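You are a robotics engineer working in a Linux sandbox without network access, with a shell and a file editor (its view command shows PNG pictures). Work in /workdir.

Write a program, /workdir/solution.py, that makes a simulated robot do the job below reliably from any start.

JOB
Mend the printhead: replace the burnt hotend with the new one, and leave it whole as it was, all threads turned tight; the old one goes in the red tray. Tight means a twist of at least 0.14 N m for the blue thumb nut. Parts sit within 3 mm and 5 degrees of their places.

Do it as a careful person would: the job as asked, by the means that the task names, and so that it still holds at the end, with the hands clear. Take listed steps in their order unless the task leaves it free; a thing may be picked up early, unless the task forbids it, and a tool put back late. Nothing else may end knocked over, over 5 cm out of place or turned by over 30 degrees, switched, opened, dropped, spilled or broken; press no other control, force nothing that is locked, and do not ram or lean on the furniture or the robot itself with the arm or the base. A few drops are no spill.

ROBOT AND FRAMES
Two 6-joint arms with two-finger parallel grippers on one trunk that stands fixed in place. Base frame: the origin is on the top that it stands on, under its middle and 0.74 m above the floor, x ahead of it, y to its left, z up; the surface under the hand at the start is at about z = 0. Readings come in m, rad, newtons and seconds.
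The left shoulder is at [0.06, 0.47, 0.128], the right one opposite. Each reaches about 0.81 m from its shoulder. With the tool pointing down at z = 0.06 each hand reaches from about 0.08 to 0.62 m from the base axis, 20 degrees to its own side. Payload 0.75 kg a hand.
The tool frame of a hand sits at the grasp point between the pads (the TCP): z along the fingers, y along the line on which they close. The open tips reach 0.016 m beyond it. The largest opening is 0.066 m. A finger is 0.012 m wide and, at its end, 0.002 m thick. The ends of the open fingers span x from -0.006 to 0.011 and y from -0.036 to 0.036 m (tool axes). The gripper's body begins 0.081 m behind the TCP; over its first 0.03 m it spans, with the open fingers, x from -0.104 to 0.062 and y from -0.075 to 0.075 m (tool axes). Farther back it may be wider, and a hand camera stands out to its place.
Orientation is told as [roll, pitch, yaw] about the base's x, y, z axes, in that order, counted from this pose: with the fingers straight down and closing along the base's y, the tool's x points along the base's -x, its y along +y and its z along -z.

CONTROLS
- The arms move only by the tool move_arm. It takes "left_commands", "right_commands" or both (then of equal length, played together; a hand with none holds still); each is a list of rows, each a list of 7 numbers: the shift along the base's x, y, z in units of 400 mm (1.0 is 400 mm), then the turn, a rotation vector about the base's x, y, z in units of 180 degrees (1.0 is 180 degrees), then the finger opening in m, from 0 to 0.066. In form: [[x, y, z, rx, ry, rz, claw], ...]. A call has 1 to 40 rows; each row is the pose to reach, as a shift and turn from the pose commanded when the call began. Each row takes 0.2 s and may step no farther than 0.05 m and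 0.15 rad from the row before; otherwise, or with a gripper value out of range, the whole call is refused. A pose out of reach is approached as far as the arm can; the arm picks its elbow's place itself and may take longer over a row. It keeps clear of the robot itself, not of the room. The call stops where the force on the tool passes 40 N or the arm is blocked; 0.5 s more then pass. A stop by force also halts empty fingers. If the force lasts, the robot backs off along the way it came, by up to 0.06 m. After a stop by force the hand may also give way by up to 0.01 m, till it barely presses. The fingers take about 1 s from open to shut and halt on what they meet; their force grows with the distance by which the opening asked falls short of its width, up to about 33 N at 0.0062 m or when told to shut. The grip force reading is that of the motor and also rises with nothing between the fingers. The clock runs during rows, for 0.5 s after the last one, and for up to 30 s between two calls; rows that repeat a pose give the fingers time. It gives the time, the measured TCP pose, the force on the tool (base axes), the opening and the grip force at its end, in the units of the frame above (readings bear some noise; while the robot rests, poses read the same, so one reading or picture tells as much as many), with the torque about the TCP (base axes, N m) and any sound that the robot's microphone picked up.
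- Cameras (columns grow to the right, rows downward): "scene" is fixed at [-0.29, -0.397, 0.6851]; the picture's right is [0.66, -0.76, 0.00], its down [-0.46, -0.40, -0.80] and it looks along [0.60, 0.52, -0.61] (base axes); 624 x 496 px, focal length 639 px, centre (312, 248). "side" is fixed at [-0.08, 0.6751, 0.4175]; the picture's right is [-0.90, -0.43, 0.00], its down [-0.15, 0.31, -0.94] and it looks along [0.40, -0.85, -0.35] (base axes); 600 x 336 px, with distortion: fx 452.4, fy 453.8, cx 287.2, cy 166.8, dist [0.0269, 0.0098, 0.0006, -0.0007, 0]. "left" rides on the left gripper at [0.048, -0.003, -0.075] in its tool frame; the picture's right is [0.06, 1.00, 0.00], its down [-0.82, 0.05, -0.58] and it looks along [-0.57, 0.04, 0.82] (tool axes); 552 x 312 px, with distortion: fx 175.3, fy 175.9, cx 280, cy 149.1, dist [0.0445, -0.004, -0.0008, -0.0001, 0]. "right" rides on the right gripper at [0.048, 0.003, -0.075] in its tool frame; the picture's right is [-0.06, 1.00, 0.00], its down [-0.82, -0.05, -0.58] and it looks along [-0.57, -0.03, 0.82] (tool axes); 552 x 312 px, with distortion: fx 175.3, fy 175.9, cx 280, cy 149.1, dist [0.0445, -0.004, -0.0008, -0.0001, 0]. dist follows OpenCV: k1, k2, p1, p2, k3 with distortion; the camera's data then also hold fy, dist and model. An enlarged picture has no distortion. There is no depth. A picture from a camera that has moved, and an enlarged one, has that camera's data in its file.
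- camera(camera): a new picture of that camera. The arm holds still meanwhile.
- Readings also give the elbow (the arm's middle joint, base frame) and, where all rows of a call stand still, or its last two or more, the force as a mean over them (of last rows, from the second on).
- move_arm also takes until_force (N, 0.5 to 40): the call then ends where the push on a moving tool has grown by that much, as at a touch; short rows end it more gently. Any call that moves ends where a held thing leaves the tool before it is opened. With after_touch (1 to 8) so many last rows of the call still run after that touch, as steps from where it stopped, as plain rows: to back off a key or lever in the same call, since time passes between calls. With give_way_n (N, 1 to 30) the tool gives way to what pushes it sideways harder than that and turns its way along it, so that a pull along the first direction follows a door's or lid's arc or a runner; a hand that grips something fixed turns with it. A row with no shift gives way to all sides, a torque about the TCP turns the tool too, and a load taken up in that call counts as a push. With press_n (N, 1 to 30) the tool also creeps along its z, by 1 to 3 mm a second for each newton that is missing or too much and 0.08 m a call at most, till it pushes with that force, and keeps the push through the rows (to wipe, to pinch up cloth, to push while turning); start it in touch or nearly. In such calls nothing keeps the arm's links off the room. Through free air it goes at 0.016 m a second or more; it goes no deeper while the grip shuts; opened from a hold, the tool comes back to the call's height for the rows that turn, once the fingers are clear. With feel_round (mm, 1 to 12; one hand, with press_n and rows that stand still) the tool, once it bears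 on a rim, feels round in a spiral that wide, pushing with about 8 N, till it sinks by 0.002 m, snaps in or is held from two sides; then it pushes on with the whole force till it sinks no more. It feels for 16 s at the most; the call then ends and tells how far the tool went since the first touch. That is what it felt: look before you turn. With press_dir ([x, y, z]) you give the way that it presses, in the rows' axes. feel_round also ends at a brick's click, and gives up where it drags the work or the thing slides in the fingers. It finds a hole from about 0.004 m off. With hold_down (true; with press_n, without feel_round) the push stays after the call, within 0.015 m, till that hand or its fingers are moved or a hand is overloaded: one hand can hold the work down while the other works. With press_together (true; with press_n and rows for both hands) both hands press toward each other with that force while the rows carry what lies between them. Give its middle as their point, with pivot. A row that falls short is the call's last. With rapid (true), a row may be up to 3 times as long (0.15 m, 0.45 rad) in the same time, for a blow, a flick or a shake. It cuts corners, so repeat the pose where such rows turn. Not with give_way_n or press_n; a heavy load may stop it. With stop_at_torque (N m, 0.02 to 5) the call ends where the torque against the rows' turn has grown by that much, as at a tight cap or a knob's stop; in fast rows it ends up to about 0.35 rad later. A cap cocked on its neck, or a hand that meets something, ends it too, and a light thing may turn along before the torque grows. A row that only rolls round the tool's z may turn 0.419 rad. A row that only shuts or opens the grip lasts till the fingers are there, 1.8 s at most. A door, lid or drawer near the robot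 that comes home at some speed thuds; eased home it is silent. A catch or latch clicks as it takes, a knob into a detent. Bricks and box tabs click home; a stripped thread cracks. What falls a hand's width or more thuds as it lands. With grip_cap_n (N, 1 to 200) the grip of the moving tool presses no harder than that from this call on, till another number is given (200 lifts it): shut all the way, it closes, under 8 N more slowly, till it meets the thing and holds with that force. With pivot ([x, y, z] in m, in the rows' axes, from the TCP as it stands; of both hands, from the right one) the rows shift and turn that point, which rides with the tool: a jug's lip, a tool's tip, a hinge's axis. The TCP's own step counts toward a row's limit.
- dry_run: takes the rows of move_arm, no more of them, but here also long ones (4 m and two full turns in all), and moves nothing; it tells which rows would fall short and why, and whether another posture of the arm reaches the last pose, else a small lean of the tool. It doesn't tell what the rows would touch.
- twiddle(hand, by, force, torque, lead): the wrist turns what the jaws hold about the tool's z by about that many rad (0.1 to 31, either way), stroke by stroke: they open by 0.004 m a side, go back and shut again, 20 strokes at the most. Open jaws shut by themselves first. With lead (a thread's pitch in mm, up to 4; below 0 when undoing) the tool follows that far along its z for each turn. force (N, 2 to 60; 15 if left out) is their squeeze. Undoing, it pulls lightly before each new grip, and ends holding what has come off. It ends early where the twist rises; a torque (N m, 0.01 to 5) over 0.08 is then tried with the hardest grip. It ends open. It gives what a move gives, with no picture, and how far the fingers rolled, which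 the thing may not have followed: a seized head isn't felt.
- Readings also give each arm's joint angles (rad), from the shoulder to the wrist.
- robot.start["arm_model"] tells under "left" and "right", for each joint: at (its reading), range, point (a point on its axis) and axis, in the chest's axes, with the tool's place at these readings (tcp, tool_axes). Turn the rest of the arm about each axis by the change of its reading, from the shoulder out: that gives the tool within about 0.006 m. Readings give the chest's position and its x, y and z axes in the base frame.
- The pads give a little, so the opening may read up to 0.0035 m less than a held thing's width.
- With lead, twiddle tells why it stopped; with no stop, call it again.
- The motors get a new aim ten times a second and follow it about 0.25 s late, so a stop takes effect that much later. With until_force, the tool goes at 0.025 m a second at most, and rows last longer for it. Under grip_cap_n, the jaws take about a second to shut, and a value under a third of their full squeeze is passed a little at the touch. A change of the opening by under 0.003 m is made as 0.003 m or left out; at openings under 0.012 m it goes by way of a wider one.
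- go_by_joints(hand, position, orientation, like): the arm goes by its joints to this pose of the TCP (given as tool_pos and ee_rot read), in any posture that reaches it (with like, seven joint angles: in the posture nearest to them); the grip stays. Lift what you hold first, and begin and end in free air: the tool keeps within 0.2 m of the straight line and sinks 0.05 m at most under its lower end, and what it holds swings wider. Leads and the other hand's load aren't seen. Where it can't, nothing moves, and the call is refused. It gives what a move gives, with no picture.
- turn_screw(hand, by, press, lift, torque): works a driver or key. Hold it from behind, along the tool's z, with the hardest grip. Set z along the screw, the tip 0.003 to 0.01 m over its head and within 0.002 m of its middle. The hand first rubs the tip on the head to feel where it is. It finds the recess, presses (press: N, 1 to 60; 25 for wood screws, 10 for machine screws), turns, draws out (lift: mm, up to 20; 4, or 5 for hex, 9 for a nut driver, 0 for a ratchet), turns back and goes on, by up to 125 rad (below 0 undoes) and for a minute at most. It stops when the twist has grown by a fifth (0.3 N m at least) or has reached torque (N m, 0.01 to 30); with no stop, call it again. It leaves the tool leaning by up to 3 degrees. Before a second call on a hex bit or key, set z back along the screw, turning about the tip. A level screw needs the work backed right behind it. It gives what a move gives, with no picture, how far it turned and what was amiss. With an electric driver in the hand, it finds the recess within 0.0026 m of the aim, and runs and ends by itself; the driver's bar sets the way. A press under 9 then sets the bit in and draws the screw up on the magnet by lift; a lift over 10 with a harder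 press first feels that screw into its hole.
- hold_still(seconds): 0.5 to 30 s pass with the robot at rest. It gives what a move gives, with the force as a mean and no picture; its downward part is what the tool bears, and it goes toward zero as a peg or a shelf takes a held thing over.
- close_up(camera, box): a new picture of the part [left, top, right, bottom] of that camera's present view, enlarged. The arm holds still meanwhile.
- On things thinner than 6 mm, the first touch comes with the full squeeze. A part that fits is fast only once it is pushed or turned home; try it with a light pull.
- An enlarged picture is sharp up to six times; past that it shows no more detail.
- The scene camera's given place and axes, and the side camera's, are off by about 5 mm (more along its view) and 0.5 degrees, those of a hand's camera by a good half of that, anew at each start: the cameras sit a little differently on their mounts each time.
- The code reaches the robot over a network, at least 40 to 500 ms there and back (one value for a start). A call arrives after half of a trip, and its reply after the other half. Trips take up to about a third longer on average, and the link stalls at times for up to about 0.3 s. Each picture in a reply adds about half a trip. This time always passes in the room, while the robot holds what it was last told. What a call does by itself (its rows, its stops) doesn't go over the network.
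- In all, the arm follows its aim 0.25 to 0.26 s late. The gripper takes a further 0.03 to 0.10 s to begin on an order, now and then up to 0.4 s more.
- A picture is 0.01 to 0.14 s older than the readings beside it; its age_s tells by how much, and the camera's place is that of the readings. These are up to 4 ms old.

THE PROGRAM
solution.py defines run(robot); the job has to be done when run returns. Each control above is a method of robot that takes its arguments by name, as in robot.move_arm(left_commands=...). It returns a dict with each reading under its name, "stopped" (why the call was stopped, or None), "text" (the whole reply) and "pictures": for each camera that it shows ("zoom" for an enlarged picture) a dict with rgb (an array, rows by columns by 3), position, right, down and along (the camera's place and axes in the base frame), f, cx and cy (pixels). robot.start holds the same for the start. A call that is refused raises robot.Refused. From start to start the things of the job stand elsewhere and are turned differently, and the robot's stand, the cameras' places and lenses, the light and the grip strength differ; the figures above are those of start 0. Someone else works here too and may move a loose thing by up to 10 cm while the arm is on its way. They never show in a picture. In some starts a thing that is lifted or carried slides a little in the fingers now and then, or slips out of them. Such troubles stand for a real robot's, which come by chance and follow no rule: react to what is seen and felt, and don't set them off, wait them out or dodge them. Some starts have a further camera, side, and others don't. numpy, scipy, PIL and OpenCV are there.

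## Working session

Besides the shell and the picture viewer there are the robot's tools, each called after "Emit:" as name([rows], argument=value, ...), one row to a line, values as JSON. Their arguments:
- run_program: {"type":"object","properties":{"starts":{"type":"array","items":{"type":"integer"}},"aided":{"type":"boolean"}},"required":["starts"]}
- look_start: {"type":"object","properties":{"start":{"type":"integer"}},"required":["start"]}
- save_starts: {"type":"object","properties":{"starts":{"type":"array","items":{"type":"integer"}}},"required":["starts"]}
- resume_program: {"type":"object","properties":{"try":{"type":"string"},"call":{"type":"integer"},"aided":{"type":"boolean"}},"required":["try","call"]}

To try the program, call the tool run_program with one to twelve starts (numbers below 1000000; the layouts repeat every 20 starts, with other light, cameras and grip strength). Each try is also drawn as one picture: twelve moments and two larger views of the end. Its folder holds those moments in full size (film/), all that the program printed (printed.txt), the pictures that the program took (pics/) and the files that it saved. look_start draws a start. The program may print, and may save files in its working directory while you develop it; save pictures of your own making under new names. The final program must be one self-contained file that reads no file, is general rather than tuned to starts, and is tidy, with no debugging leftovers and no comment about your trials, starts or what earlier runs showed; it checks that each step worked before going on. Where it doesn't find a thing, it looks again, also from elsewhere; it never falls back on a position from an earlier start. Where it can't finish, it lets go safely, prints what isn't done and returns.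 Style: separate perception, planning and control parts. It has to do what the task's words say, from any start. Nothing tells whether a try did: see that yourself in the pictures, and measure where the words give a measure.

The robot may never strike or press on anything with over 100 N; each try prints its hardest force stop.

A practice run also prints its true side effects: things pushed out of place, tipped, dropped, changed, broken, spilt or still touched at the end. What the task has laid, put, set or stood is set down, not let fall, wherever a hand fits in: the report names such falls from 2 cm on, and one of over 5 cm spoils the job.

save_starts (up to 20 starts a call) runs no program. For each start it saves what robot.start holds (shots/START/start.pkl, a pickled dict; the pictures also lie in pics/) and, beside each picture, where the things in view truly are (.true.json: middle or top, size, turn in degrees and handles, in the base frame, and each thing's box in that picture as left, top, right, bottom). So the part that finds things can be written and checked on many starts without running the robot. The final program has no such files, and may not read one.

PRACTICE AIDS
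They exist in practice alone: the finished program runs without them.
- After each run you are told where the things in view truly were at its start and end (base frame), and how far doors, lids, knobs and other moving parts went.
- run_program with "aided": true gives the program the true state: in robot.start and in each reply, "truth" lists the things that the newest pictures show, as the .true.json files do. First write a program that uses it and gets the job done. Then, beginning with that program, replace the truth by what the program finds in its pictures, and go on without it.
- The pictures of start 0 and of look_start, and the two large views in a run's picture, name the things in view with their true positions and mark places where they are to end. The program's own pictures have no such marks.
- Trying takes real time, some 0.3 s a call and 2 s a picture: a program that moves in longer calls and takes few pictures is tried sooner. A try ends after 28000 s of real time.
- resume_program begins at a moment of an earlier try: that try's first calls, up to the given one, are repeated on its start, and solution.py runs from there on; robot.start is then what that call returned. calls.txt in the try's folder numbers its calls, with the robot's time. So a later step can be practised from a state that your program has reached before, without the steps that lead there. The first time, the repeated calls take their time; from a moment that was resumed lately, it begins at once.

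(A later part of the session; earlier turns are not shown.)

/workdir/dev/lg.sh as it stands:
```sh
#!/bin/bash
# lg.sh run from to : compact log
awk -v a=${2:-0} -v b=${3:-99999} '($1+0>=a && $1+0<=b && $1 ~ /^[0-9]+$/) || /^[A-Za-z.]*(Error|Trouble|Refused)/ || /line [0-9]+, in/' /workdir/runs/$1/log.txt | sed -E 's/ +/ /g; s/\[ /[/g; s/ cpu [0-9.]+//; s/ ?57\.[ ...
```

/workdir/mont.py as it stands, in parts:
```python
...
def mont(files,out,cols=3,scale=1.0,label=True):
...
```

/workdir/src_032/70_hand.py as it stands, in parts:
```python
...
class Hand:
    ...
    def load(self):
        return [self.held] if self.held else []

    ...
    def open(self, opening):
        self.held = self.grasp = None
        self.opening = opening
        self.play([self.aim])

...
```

Emit:
run_program(starts=[119,113,114,115,101,103,106,111], aided=true)

```text
start 119: the program ran to its end; ended at 1154 s after 846 calls; force stops 0; side effects: none; picture: runs/032_start119/film.png
truly, at the start (base frame, m): new hotend middle [0.104, 0.117, 0.011], turned 36.0 degrees; orange fan cover middle [0.235, 0.07, 0.087], turned -90.0 degrees; blue thumb nut middle [0.235, 0.108, 0.108], turned -90.0 degrees; blue thumb nut middle [0.235, 0.032, 0.108], turned -90.0 degrees; burnt hotend middle [0.235, 0.07, 0.074], turned -90.0 degrees; head scrap top [0.22, -0.135, 0.016], turned -90.0 degrees; leaflet middle [0.541, -0.027, 0.133], turned -91.0 degrees; red tray middle [0.22, -0.135, 0.024], turned -90.0 degrees; printhead middle [0.235, 0.07, 0.06], turned -90.0 degrees; printhead kit board middle [0.25, 0.07, 0.019], turned -90.0 degrees; blue cloth middle [0.264, 0.515, 0.023], its own corners [[0.187, 0.538, 0.001], [0.194, 0.426, 0.007], [0.341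, 0.549, 0.001], [0.248, 0.576, 0.018]], 21% lying open
truly, at the end (base frame, m): new hotend middle [0.235, 0.069, 0.074], turned -147.0 degrees; orange fan cover middle [0.235, 0.069, 0.087], turned -90.0 degrees; blue thumb nut middle [0.235, 0.108, 0.108], turned -66.0 degrees; blue thumb nut middle [0.235, 0.032, 0.108], turned -67.0 degrees; burnt hotend middle [0.219, -0.134, 0.027], turned 89.0 degrees; head scrap top [0.22, -0.135, 0.016], turned -90.0 degrees; blue cloth middle [0.264, 0.515, 0.023], its own corners [[0.187, 0.538, 0.001], [0.194, 0.426, 0.007], [0.341, 0.549, 0.001], [0.248, 0.576, 0.018]], 21% lying open; red tray middle [0.22, -0.135, 0.024], turned -90.0 degrees; printhead middle [0.235, 0.07, 0.06], turned -90.0 degrees; printhead kit board middle [0.25, 0.07, 0.019], turned -90.0 degrees
The hotend is replaced, the cover is on and both nuts are tight.

start 113: the program ran to its end; ended at 1123 s after 927 calls; force stops 0; side effects: none; picture: runs/032_start113/film.png
truly, at the start (base frame, m): new hotend middle [0.028, 0.231, 0.011], turned -10.0 degrees; orange fan cover middle [0.235, 0.02, 0.087], turned -90.0 degrees; blue thumb nut middle [0.235, 0.058, 0.108], turned -90.0 degrees; blue thumb nut middle [0.235, -0.018, 0.108], turned -90.0 degrees; burnt hotend middle [0.235, 0.02, 0.074], turned -90.0 degrees; head scrap top [0.22, -0.185, 0.016], turned -90.0 degrees; printhead middle [0.235, 0.02, 0.06], turned -90.0 degrees; leaflet middle [0.53, 0.011, 0.133], turned -95.0 degrees; printhead kit board middle [0.25, 0.02, 0.019], turned -90.0 degrees; red tray middle [0.22, -0.185, 0.024], turned -90.0 degrees; blue cloth middle [0.264, 0.465, 0.023], its own corners [[0.187, 0.489, 0.001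], [0.194, 0.376, 0.007], [0.341, 0.499, 0.001], [0.248, 0.526, 0.018]], 21% lying open
truly, at the end (base frame, m): new hotend middle [0.234, 0.021, 0.074], turned 146.0 degrees; orange fan cover middle [0.234, 0.021, 0.087], turned -90.0 degrees; blue thumb nut middle [0.235, 0.059, 0.108], turned -92.0 degrees; blue thumb nut middle [0.235, -0.017, 0.108], turned 93.0 degrees; burnt hotend middle [0.219, -0.178, 0.027], turned 90.0 degrees; head scrap top [0.22, -0.185, 0.016], turned -90.0 degrees; blue cloth middle [0.264, 0.465, 0.023], its own corners [[0.187, 0.489, 0.001], [0.194, 0.376, 0.007], [0.341, 0.499, 0.001], [0.248, 0.526, 0.018]], 21% lying open; red tray middle [0.22, -0.185, 0.024], turned -90.0 degrees; printhead middle [0.235, 0.021, 0.06], turned -90.0 degrees; printhead kit board middle [0.25, 0.02, 0.019], turned -90.0 degrees
The hotend is replaced, the cover is on and both nuts are tight.

start 114: the program ran to its end; ended at 1234 s after 966 calls; force stops 0; side effects: none; picture: runs/032_start114/film.png
truly, at the start (base frame, m): new hotend middle [0.228, 0.206, 0.023], turned 140.0 degrees; orange fan cover middle [0.285, 0.02, 0.087], turned -90.0 degrees; blue thumb nut middle [0.285, 0.058, 0.108], turned -90.0 degrees; blue thumb nut middle [0.285, -0.018, 0.108], turned -90.0 degrees; burnt hotend middle [0.285, 0.02, 0.074], turned -90.0 degrees; head scrap top [0.27, -0.185, 0.016], turned -90.0 degrees; red tray middle [0.27, -0.185, 0.024], turned -90.0 degrees; printhead middle [0.285, 0.02, 0.06], turned -90.0 degrees; printhead kit board middle [0.3, 0.02, 0.019], turned -90.0 degrees; leaflet middle [0.599, -0.075, 0.133], turned -84.0 degrees; blue cloth middle [0.314, 0.465, 0.023], its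 own corners [[0.237, 0.489, 0.001], [0.244, 0.376, 0.007], [0.391, 0.499, 0.001], [0.298, 0.526, 0.018]], 21% lying open
truly, at the end (base frame, m): new hotend middle [0.286, 0.02, 0.074], turned 10.0 degrees; orange fan cover middle [0.286, 0.02, 0.087], turned -90.0 degrees; blue thumb nut middle [0.285, 0.058, 0.108], turned 147.0 degrees; blue thumb nut middle [0.285, -0.018, 0.108], turned -75.0 degrees; burnt hotend middle [0.276, -0.18, 0.027], turned 30.0 degrees; head scrap top [0.27, -0.185, 0.016], turned -90.0 degrees; blue cloth middle [0.314, 0.465, 0.023], its own corners [[0.237, 0.489, 0.001], [0.244, 0.376, 0.007], [0.391, 0.499, 0.001], [0.298, 0.526, 0.018]], 21% lying open; red tray middle [0.27, -0.185, 0.024], turned -90.0 degrees
Trouble: the arm stopped: stopped in row 35 (left hand): the held thing left the tool; the commanded pose is now the measured one.
Trouble: the new hotend does not go home.
Trouble: the thumb nut does not lie as it seemed to.
The hotend is replaced, the cover is on and both nuts are tight.

start 115: the program ran to its end; ended at 1026 s after 820 calls; force stops 0; side effects: none; picture: runs/032_start115/film.png
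truly, at the start (base frame, m): new hotend middle [0.215, -0.029, 0.023], turned -167.0 degrees; orange fan cover middle [0.235, 0.07, 0.087], turned -90.0 degrees; blue thumb nut middle [0.235, 0.108, 0.108], turned -90.0 degrees; blue thumb nut middle [0.235, 0.032, 0.108], turned -90.0 degrees; burnt hotend middle [0.235, 0.07, 0.074], turned -90.0 degrees; head scrap top [0.22, -0.135, 0.016], turned -90.0 degrees; printhead middle [0.235, 0.07, 0.06], turned -90.0 degrees; leaflet middle [0.497, 0.062, 0.133], turned -88.0 degrees; red tray middle [0.22, -0.135, 0.024], turned -90.0 degrees; printhead kit board middle [0.25, 0.07, 0.019], turned -90.0 degrees; blue cloth middle [0.264, 0.515, 0.023], its own corners [[0.187, 0.538, 0.001], [0.194, 0.426, 0.007], [0.341, 0.549, 0.001], [0.248, 0.576, 0.018]], 21% lying open
truly, at the end (base frame, m): new hotend middle [0.235, 0.07, 0.074], turned 28.0 degrees; orange fan cover middle [0.235, 0.07, 0.087], turned -90.0 degrees; blue thumb nut middle [0.235, 0.108, 0.108], turned 117.0 degrees; blue thumb nut middle [0.235, 0.032, 0.108], turned -92.0 degrees; burnt hotend middle [0.219, -0.134, 0.027], turned 90.0 degrees; head scrap top [0.22, -0.135, 0.016], turned -90.0 degrees; blue cloth middle [0.264, 0.515, 0.023], its own corners [[0.187, 0.538, 0.001], [0.194, 0.426, 0.007], [0.341, 0.549, 0.001], [0.248, 0.576, 0.018]], 21% lying open; red tray middle [0.22, -0.135, 0.024], turned -90.0 degrees; printhead middle [0.235, 0.07, 0.06], turned -90.0 degrees; printhead kit board middle [0.25, 0.07, 0.019], turned -90.0 degrees
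The hotend is replaced, the cover is on and both nuts are tight.

start 101: the program ran to its end; ended at 1050 s after 809 calls; force stops 0; side effects: none; picture: runs/032_start101/film.png
truly, at the start (base frame, m): new hotend middle [0.272, -0.044, 0.023], turned 119.0 degrees; orange fan cover middle [0.285, 0.07, 0.087], turned -90.0 degrees; blue thumb nut middle [0.285, 0.108, 0.108], turned -90.0 degrees; blue thumb nut middle [0.285, 0.032, 0.108], turned -90.0 degrees; burnt hotend middle [0.285, 0.07, 0.074], turned -90.0 degrees; head scrap top [0.27, -0.135, 0.016], turned -90.0 degrees; printhead middle [0.285, 0.07, 0.06], turned -90.0 degrees; printhead kit board middle [0.3, 0.07, 0.019], turned -90.0 degrees; red tray middle [0.27, -0.135, 0.024], turned -90.0 degrees; leaflet middle [0.596, -0.014, 0.133], turned -87.0 degrees; blue cloth middle [0.314, 0.515, 0.023], its own corners [[0.237, 0.538, 0.001], [0.244, 0.426, 0.007], [0.391, 0.549, 0.001], [0.298, 0.576, 0.018]], 21% lying open
truly, at the end (base frame, m): new hotend middle [0.284, 0.069, 0.074], turned -35.0 degrees; orange fan cover middle [0.285, 0.069, 0.087], turned -90.0 degrees; blue thumb nut middle [0.285, 0.107, 0.108], turned 121.0 degrees; blue thumb nut middle [0.284, 0.031, 0.108], turned -103.0 degrees; burnt hotend middle [0.268, -0.128, 0.027], turned 89.0 degrees; head scrap top [0.27, -0.135, 0.016], turned -90.0 degrees; blue cloth middle [0.314, 0.515, 0.023], its own corners [[0.237, 0.538, 0.001], [0.244, 0.426, 0.007], [0.391, 0.549, 0.001], [0.298, 0.576, 0.018]], 21% lying open; red tray middle [0.27, -0.135, 0.024], turned -90.0 degrees; printhead middle [0.285, 0.069, 0.06], turned -90.0 degrees; printhead kit board middle [0.3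, 0.07, 0.019], turned -90.0 degrees
The hotend is replaced, the cover is on and both nuts are tight.

start 103: the program ran to its end; ended at 962 s after 837 calls; force stops 0; side effects: none; picture: runs/032_start103/film.png
truly, at the start (base frame, m): new hotend middle [0.18, 0.147, 0.023], turned 121.0 degrees; orange fan cover middle [0.235, -0.03, 0.087], turned -90.0 degrees; blue thumb nut middle [0.235, 0.008, 0.108], turned -90.0 degrees; blue thumb nut middle [0.235, -0.068, 0.108], turned -90.0 degrees; burnt hotend middle [0.235, -0.03, 0.074], turned -90.0 degrees; head scrap top [0.22, -0.235, 0.016], turned -90.0 degrees; leaflet middle [0.506, 0.024, 0.133], turned -88.0 degrees; red tray middle [0.22, -0.235, 0.024], turned -90.0 degrees; printhead middle [0.235, -0.03, 0.06], turned -90.0 degrees; printhead kit board middle [0.25, -0.03, 0.019], turned -90.0 degrees; blue cloth middle [0.264, 0.415, 0.023], its own corners [[0.187, 0.438, 0.001], [0.194, 0.326, 0.007], [0.341, 0.449, 0.001], [0.248, 0.476, 0.018]], 21% lying open
truly, at the end (base frame, m): new hotend middle [0.235, -0.03, 0.074], turned 9.0 degrees; orange fan cover middle [0.235, -0.03, 0.087], turned -90.0 degrees; blue thumb nut middle [0.235, 0.009, 0.108], turned 97.0 degrees; blue thumb nut middle [0.235, -0.067, 0.108], turned -83.0 degrees; burnt hotend middle [0.22, -0.229, 0.027], turned 89.0 degrees; head scrap top [0.22, -0.235, 0.016], turned -90.0 degrees; blue cloth middle [0.264, 0.415, 0.023], its own corners [[0.187, 0.438, 0.001], [0.194, 0.326, 0.007], [0.341, 0.449, 0.001], [0.248, 0.476, 0.018]], 21% lying open; red tray middle [0.22, -0.235, 0.024], turned -90.0 degrees; printhead middle [0.235, -0.029, 0.06], turned -90.0 degrees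; printhead kit board middle [0.25, -0.03, 0.019], turned -90.0 degrees
The hotend is replaced, the cover is on and both nuts are tight.

start 106: the program ran to its end; ended at 1077 s after 830 calls; force stops 0; side effects: none; picture: runs/032_start106/film.png
truly, at the start (base frame, m): new hotend middle [0.24, 0.217, 0.025], turned -98.0 degrees; orange fan cover middle [0.285, 0.02, 0.087], turned -90.0 degrees; blue thumb nut middle [0.285, 0.058, 0.108], turned -90.0 degrees; blue thumb nut middle [0.285, -0.018, 0.108], turned -90.0 degrees; burnt hotend middle [0.285, 0.02, 0.074], turned -90.0 degrees; head scrap top [0.27, -0.185, 0.016], turned -90.0 degrees; printhead middle [0.285, 0.02, 0.06], turned -90.0 degrees; red tray middle [0.27, -0.185, 0.024], turned -90.0 degrees; printhead kit board middle [0.3, 0.02, 0.019], turned -90.0 degrees; leaflet middle [0.576, -0.108, 0.133], turned -99.0 degrees; blue cloth middle [0.314, 0.465, 0.023], its own corners [[0.237, 0.488, 0.001], [0.244, 0.376, 0.007], [0.391, 0.499, 0.001], [0.298, 0.526, 0.018]], 21% lying open
truly, at the end (base frame, m): new hotend middle [0.285, 0.019, 0.074], turned -10.0 degrees; orange fan cover middle [0.286, 0.02, 0.087], turned -90.0 degrees; blue thumb nut middle [0.285, 0.058, 0.108], turned 102.0 degrees; blue thumb nut middle [0.285, -0.018, 0.108], turned 103.0 degrees; burnt hotend middle [0.269, -0.179, 0.027], turned 90.0 degrees; head scrap top [0.27, -0.185, 0.016], turned -90.0 degrees; blue cloth middle [0.314, 0.465, 0.023], its own corners [[0.237, 0.488, 0.001], [0.244, 0.376, 0.007], [0.391, 0.499, 0.001], [0.298, 0.526, 0.018]], 21% lying open; red tray middle [0.27, -0.185, 0.024], turned -90.0 degrees; printhead middle [0.285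, 0.02, 0.06], turned -90.0 degrees
The hotend is replaced, the cover is on and both nuts are tight.

start 111: the program ran to its end; ended at 1280 s after 848 calls; force stops 0; side effects: none; picture: runs/032_start111/film.png
truly, at the start (base frame, m): new hotend middle [0.076, 0.078, 0.011], turned 89.0 degrees; orange fan cover middle [0.235, 0.07, 0.087], turned -90.0 degrees; blue thumb nut middle [0.235, 0.108, 0.108], turned -90.0 degrees; blue thumb nut middle [0.235, 0.032, 0.108], turned -90.0 degrees; burnt hotend middle [0.235, 0.07, 0.074], turned -90.0 degrees; head scrap top [0.22, -0.135, 0.016], turned -90.0 degrees; leaflet middle [0.515, -0.02, 0.133], turned -90.0 degrees; printhead middle [0.235, 0.07, 0.06], turned -90.0 degrees; red tray middle [0.22, -0.135, 0.024], turned -90.0 degrees; printhead kit board middle [0.25, 0.07, 0.019], turned -90.0 degrees; blue cloth middle [0.264, 0.515, 0.023], its own corners [[0.187, 0.538, 0.001], [0.194, 0.426, 0.007], [0.341, 0.549, 0.001], [0.248, 0.576, 0.018]], 21% lying open
truly, at the end (base frame, m): new hotend middle [0.088, 0.335, 0.011], turned 125.0 degrees; orange fan cover middle [0.278, 0.272, 0.027], turned 30.0 degrees; blue thumb nut middle [0.267, 0.202, 0.019], turned -120.0 degrees; blue thumb nut middle [0.23, 0.178, 0.019], turned -101.0 degrees; burnt hotend middle [0.22, -0.141, 0.027], turned -90.0 degrees; head scrap top [0.22, -0.135, 0.016], turned -90.0 degrees; blue cloth middle [0.264, 0.515, 0.023], its own corners [[0.187, 0.538, 0.001], [0.194, 0.426, 0.007], [0.341, 0.549, 0.001], [0.248, 0.576, 0.018]], 21% lying open; red tray middle [0.22, -0.135, 0.024], turned -90.0 degrees; printhead middle [0.235, 0.07, 0.06], turned -90.0 degrees;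 printhead kit board middle [0.25, 0.07, 0.019], turned -90.0 degrees
Trouble: the thumb nut slid in the fingers.
Trouble: the new hotend is not where it was expected.
Trouble: the new hotend is not in sight.
Trouble: the new hotend is not in sight.
Trouble: the new hotend is not in sight.
Trouble: the new hotend is not in sight.
Trouble: the new hotend is not in sight.
Trouble: the new hotend is not in sight.
Trouble: the new hotend is not in sight.
Trouble: the new hotend is not in sight.
Trouble: the new hotend is not in sight.
Trouble: the new hotend is not in sight.
Trouble: the new hotend is not in sight.
Trouble: the new hotend is not in sight.
Trouble: the new hotend is not in sight.
Trouble: the new hotend is not in sight.
Not done: fit the fan cover; screw a thumb nut tight; screw a thumb nut tight; fit the new hotend
```

```bash
cd /workdir; dev/lg.sh 032_start111 300 470; ls runs/032_start111/pics | tail -5
```

```text
 303 452 r (89/96) corr 1.1 | burnt hotend [(51/45)/(62/61)] at [-16.7 -203.8 20.1] z[57.3 0.1 -0.3] T[-16 -204 21] y-3 t90 tool [-3.9 -0. 15.7] w20.5
 307 454 r (84/90) corr 0.5 | burnt hotend [(48/33)/(58/61)] at [-16.8 -204. 14.4] z[57.3 -0.3 -0.1] T[-15 -204 15] y-73 t90 tool [-3.8 -0. 15.6] w20.5
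 312 459 r (177/184) corr 0.5 | burnt hotend [(91/80)/(93/86)] at [-16.8 -210.4 14.2] z[57.3 -0.5 0.5] T[-15 -211 15] y-90 t90 tool [16.6 4.4 41.9] w34.5
 319 468 == build_in new hotend
 319 468 <reach> left new hotend lean 25 wrist az -1 cam down open 30
 323 508 l (13/13) corr 2.2 | new hotend [(100/100)/(0/0)] at [-160. 9.6 -2.2] z[-57.3 1.1 -0.3] T[-159 8 -1] y89 t90 tool [-2.8 -0.3 55.1] w29.7
 329 513 l (83/83) corr 0.6 | new hotend [(107/108)/(0/0)] at [-159.8 9.9 -2.6] z[-57.3 1.1 -0.4] T[-159 8 -1] y89 t90 tool [-12.6 -0.3 24.9] w29.7
 335 517 l (33/33) corr 0.7 | new hotend [(56/56)/(0/0)] at [-164.9 11.8 13. ] z[-57.3 1.6 1.3] T[-160 10 16] y88 t90 tool [-18.3 0.3 23.4] w14.5
 340 530 l (41/50) corr 0.8 | new hotend [(21/22)/(33/33)] at [28. 262. 66.2] z[49.4 29. -1.8] T[25 261 66] y-60 t91 tool [-15.5 0.1 20.5] w14.5
 345 535 l (64/98) corr 0.6 | new hotend [(48/48)/(19/19)] at [32.9 263.2 18.8] z[49.9 28.2 0.4] T[30 263 19] y-60 t89 tool [-15.1 0. 19.8] w14.5
 349 538 l (92/136) corr 0.6 | new hotend [(54/54)/(16/17)] at [33.3 262.6 10.7] z[49.9 28.2 0.6] T[31 263 11] y-60 t89 tool [-15.2 0. 19.9] w14.5
 354 543 l (107/118) corr 0.5 | new hotend [(101/101)/(70/70)] at [33.8 262.5 10.8] z[50.1 27.8 -0.3] T[31 262 11] y-60 t90 tool [-2.5 0.1 50.4] w28.5
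 361 547 <reach> left new hotend lean 15 wrist az 29 cam down open 36
 365 575 l (152/155) corr 2.3 | new hotend [(105/111)/(78/78)] at [34. 262.7 10.7] z[50.1 27.9 -0. ] T[31 262 11] y-60 t90 tool [2.9 3.4 52.8] w35.5
 370 580 l (127/129) corr 0.7 | new hotend [(116/118)/(77/77)] at [34.1 262.8 10.7] z[50.1 27.8 -0. ] T[31 262 11] y-60 t90 tool [-5.8 -0.5 17. ] w35.5
 376 585 l (134/135) corr 1.4 | new hotend [(74/74)/(47/47)] at [35.2 261.4 31.6] z[50.3 27.4 0.1] T[33 261 32] y-61 t90 tool [-7.4 0.1 12.7] w20.4
 380 591 l (0/0) corr 0.0 | new hotend [(76/76)/(0/0)] at [-170. 215.6 52.2] z[57.3 -0.6 0.5] T[-172 212 52] y-90 t89 tool [-7.4 0.1 12.8] w20.4
 385 596 l (0/0) corr 1.2 | new hotend [(77/77)/(25/29)] at [-170.9 215.8 4.4] z[57.3 -0.6 -0.9] T[-173 213 5] y-90 t90 tool [-7.6 0. 13. ] w20.4
 389 599 l (0/0) corr 0.2 | new hotend [(73/73)/(25/29)] at [-170.7 216.3 -2.4] z[57.3 -0.3 -0.8] T[-173 213 -1] y-90 t89 tool [-7.6 0.1 13.1] w20.4
 394 603 l (0/0) corr 0.3 | new hotend [(109/114)/(26/29)] at [-170.5 216.1 -2.3] z[57.3 -0.1 -0.9] T[-173 213 -1] y-90 t90 tool [0.3 0.3 45.5] w34.4
 401 612 <reach> left new hotend lean 26 wrist az 1 cam up open 36
 405 634 TROUBLE the does not as expected
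 405 634 l (18/35) corr 0.0 | new hotend [(0/118)/(0/31)] at [-170.4 216.1 -2.3] z[57.3 0.6 -0.9] T[-147 265 -1] y125 t90 tool [-6.7 -0. 52.8] w34.4
 406 634 <find> new hotend left False [59.7 280.8 9.7] [57.3 0.9 -1. ]
 406 634 TROUBLE the new hotend is not where it was expected
 409 638 <recover>
 415 638 <find_seated> new hotend False
 416 638 <find> new hotend scene False [59.7 280.8 9.7] [57.3 0.9 -1. ]
 417 638 <find> new hotend scene False [59.7 280.8 9.7] [57.3 0.9 -1. ]
 419 648 l (138/167) corr 1.7 w34.4
 421 648 <find> new hotend left False [59.7 280.8 9.7] [57.3 0.9 -1. ]
 423 654 l (92/109) corr 1.3 w34.4
 424 654 <find> new hotend left False [59.7 280.8 9.7] [57.3 0.9 -1. ]
 426 657 l (112/122) corr 1.4 w34.4
 427 657 <find> new hotend left False [59.7 280.8 9.7] [57.3 0.9 -1. ]
 430 668 r (122/142) corr 3.1 w34.5
 431 668 <find> new hotend right False [59.7 280.8 9.7] [57.3 0.9 -1. ]
 433 673 r (44/44) corr 6.4 w34.5
 434 673 <find> new hotend right False [59.7 280.8 9.7] [57.3 0.9 -1. ]
 436 678 r (55/55) corr 3.2 w34.5
 437 678 <find> new hotend right False [59.7 280.8 9.7] [57.3 0.9 -1. ]
 438 684 TROUBLE the new hotend is not in sight
 440 684 <recover>
 446 684 <find_seated> new hotend False
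 447 684 <find> new hotend scene False [59.7 280.8 9.7] [57.3 0.9 -1. ]
 448 684 <find> new hotend scene False [59.7 280.8 9.7] [57.3 0.9 -1. ]
 450 694 l (137/168) corr 1.4 w34.4
 452 694 <find> new hotend left False [59.7 280.8 9.7] [57.3 0.9 -1. ]
 454 700 l (89/109) corr 1.2 w34.4
 455 700 <find> new hotend left False [59.7 280.8 9.7] [57.3 0.9 -1. ]
 457 703 l (108/123) corr 1.9 w34.4
 458 703 <find> new hotend left False [59.7 280.8 9.7] [57.3 0.9 -1. ]
 461 713 r (123/145) corr 7.9 w34.5
 462 713 <find> new hotend right False [59.7 280.8 9.7] [57.3 0.9 -1. ]
 464 718 r (44/44) corr 6.8 w34.5
 465 718 <find> new hotend right False [59.7 280.8 9.7] [57.3 0.9 -1. ]
 467 723 r (55/55) corr 2.1 w34.5
 468 723 <find> new hotend right False [59.7 280.8 9.7] [57.3 0.9 -1. ]
 469 729 TROUBLE the new hotend is not in sight
887_right.png
889_right.json
889_right.png
890_right.json
890_right.png
```

```bash
cd /workdir; ls runs/032_start111/pics | grep png | awk -F_ '$1>=395 && $1<=430' | tr '\n' ' '; cat mont.py | head -20; grep -n "" runs/032_start111/calls.txt | sed -n '404,408p;416,417p' | cut -c1-150
```

```text
395_zoom.png 396_zoom.png 397_zoom.png 398_zoom.png 401_left.png 402_zoom.png 403_zoom.png 406_left.png 407_zoom.png 408_zoom.png 412_left.png 413_zoom.png 414_zoom.png 416_left.png 417_zoom.png 418_zoom.png 421_left.png 422_zoom.png 423_zoom.png 425_left.png 426_zoom.png 427_zoom.png 430_left.png import sys
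from PIL import Image, ImageDraw
def mont(files,out,cols=3,scale=1.0,label=True):
    ims=[Image.open(f).convert('RGB') if isinstance(f,str) else f for f in files]
    if scale!=1: ims=[im.resize((int(im.width*scale),int(im.height*scale)),Image.LANCZOS) for im in ims]
    w=max(i.width for i in ims);h=max(i.height for i in ims)
    rows=(len(ims)+cols-1)//cols
    W=Image.new('RGB',(w*min(cols,len(ims)),h*rows))
    d=ImageDraw.Draw(W)
    for i,im in enumerate(ims):
        W.paste(im,(w*(i%cols),h*(i//cols)))
        if label and isinstance(files[i],str): d.text((w*(i%cols)+3,h*(i//cols)+3),files[i].split('/')[-1],fill=(255,255,0))
    W.save(out)
if __name__=='__main__':
    mont(sys.argv[4:],sys.argv[1],int(sys.argv[2]),float(sys.argv[3]))
404:404 633.9 s close_up
405:405 634.1 s close_up
406:406 634.6 s camera
407:407 638.4 s move_arm
408:408 638.6 s camera
416:416 640.7 s camera
417:417 642.1 s camera
```

View /workdir/runs/032_start111/m0405.jpg

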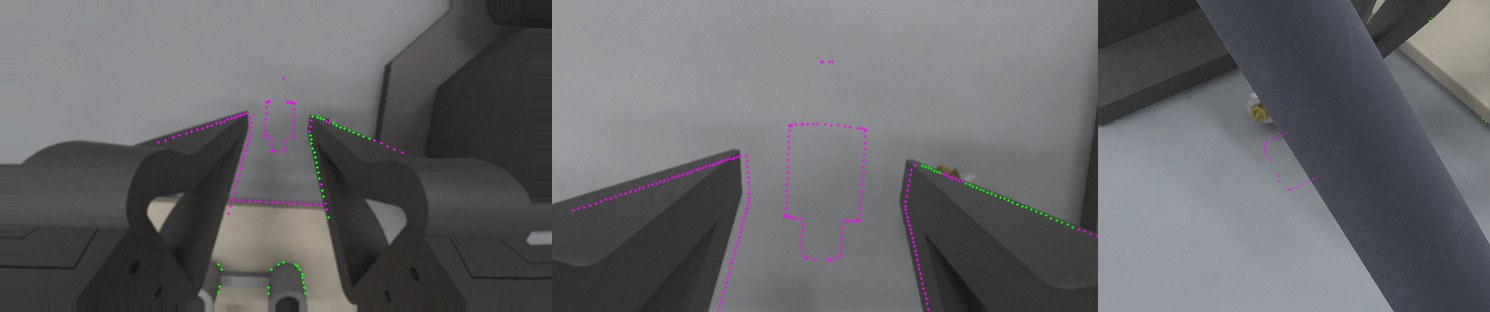

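```bash
cd /workdir; P=runs/032_start111/pics; ls $P | grep png | awk -F_ '$1>=196 && $1<=240' | tr '\n' ' '; python3 - <<'E'
import glob,json,os
fs=sorted(glob.glob('/workdir/runs/032_start111/pics/*_left.json'))
out=[]
for f in fs:
    d=json.load(open(f)); 
    if d['position'][2]>0.25 and d['along'][2]<-0.97: out.append((os.path.basename(f),[round(x,2) for x in d['position']]))
print(out[:8])
import sys; sys.path.insert(0,'/workdir')
from mont import mont
mont(['/workdir/runs/032_start111/pics/'+o[0].replace('json','png') for o in out[:6:2]],'/workdir/view/a.png',3)
E
```

```text
196_left.png 197_zoom.png 198_zoom.png 200_left.png 201_zoom.png 202_zoom.png 206_left.png 207_zoom.png 208_zoom.png 212_left.png 213_zoom.png 214_zoom.png 216_left.png 217_zoom.png 218_zoom.png 220_left.png 221_zoom.png 222_zoom.png 226_left.png 227_zoom.png 228_zoom.png 230_left.png 231_zoom.png 232_zoom.png 233_scene.png 234_zoom.png 236_zoom.png 237_zoom.png 238_zoom.png 239_zoom.png 240_zoom.png [('014_left.json', [0.28, 0.11, 0.33]), ('015_left.json', [0.28, 0.11, 0.33]), ('458_left.json', [0.28, 0.11, 0.32]), ('459_left.json', [0.28, 0.11, 0.32]), ('462_left.json', [0.22, 0.34, 0.33]), ('463_left.json', [0.22, 0.34, 0.33]), ('465_left.json', [0.36, 0.31, 0.32]), ('466_left.json', [0.36, 0.31, 0.32])]
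```

View /workdir/view/a.png

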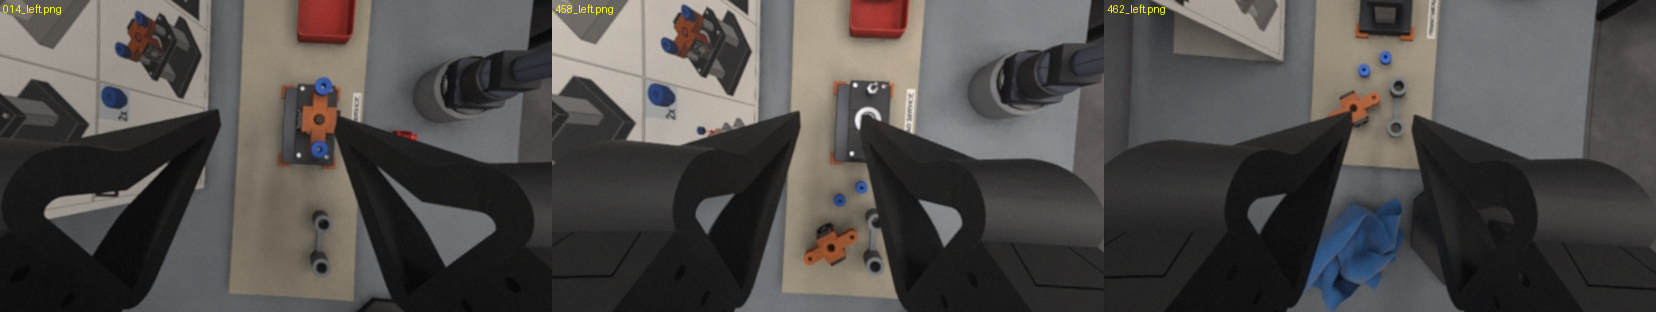

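```bash
cd /workdir; dev/lg.sh 028_start19 505 548 | cut -c1-150; dev/lg.sh 031_start10 565 590 | cut -c1-150; python3 dev/t41.py 032 | grep ':'; dev/lg.sh 032_start114 300 700 | grep -B3 -A3 TROUBLE | cut -c1-170
```

```text
 506 593 l (252/266) corr 0.4 | nut [(77/94)/(0/0)] at [0.6 36.5 108.6] z[0.1 -0.1] T[0 37 109] y105 t3 tool [2.6 0. 15.8] w19.6
 513 598 l (254/272) corr 0.5 | nut [(80/95)/(0/0)] at [-0.8 39.9 104.5] z[0.5 -1.] T[-1 39 106] y105 t3 tool [1.5 0.1 17.7] w19.6
 519 603 l (236/249) corr 0.4 | nut [(80/93)/(0/0)] at [0.7 36.4 103.2] z[-0.1 0.3] T[1 36 103] y106 t4 tool [2.5 0. 16. ] w19.6
 523 607 l (213/220) corr 0.3 | nut [(81/93)/(0/0)] at [-4.9 34.5 103.8] z[1.9 1.3] T[-5 34 103] y130 t6 tool [3.3 -0. 14.7] w19.6
 527 609 l (208/216) corr 0.3 | nut [(78/88)/(0/0)] at [-6. 36.3 104.7] z[2. 1.] T[-5 35 106] y130 t5 tool [1.9 0.1 16.8] w19.6
 533 616 TROUBLE the nut is not where it was expected
 533 616 l (275/290) corr 0.8 | nut [(3/138)/(0/0)] at [-5.2 35.1 102.2] z[1.8 1.5] T[-17 41 67] y-173 t0 tool [2.6 -1.1 14.3] w34.4
 542 621 <gone> nut
 544 621 <find_seated> nut False
 546 621 <find> nut scene True [215.9 100.3 78.7] [-0. 0.]
 546 621 <recover>
 565 892 r (228/241) corr 0.5 | nut [(134/136)/(15/15)] at [0.2 -37.9 97. ] z[-0.4 1.7] T[0 -38 96] y97 t0 tool [3.4 0.4 10.7] w34.2
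 569 899 <wind> 0.12 fr 0.05 35 -> 0.29
 574 909 == screw_on nut
 574 909 <reach> left nut lean 0 wrist az 113 cam down open 34
 578 917 TROUBLE the nut is not where it was expected
 578 917 l (102/105) corr 2.5 | nut [(0/127)/(0/57)] at [28.6 108.8 6.2] z[-0.1 0.3] T[-28 107 7] y-95 t0 tool [0.2 0.3 56.4] w34.3
 580 917 <find> nut left True [258. 124. 18.5] [0. -0.]
 580 917 TROUBLE the nut is not where it was expected
 583 926 <recover>
 589 926 == screw_on nut
 589 926 <reach> left nut lean 0 wrist az 77 cam down open 34
032_start111 [-159, 8, 11] 402:new hoten [-173,213,11]->[-147,265,11]
 452 643 l (356/429) corr 0.4 | new hotend [(32/42)/(2/2)] at [0.1 -0.4 64.2] z[0. 0.8] T[0 -1 63] y10 t2 tool [-3.7 0. 15.9] w20.3
 456 645 l (355/429) corr 0.1 | new hotend [(44/52)/(1/1)] at [0.4 -0.1 65.7] z[0.2 2.7] T[0 -1 62] y10 t1 tool [-2.9 -0.1 14.7] w20.3
 460 648 l (355/433) corr 0.5 | new hotend [(55/63)/(1/1)] at [0.4 -0.2 66.5] z[0.1 2.3] T[0 0 63] y10 t3 tool [-2.4 -0. 14. ] w20.3
 460 648 TROUBLE the new hotend does not go home
 464 652 l (351/356) corr 2.7 | new hotend [(63/66)/(8/9)] at [0.3 2.6 146.4] z[0.6 -4.2] T[0 3 146] y10 t4 tool [-4.7 -0. 16.9] w20.3
 466 652 <recover>
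 472 654 == build_in new hotend
```

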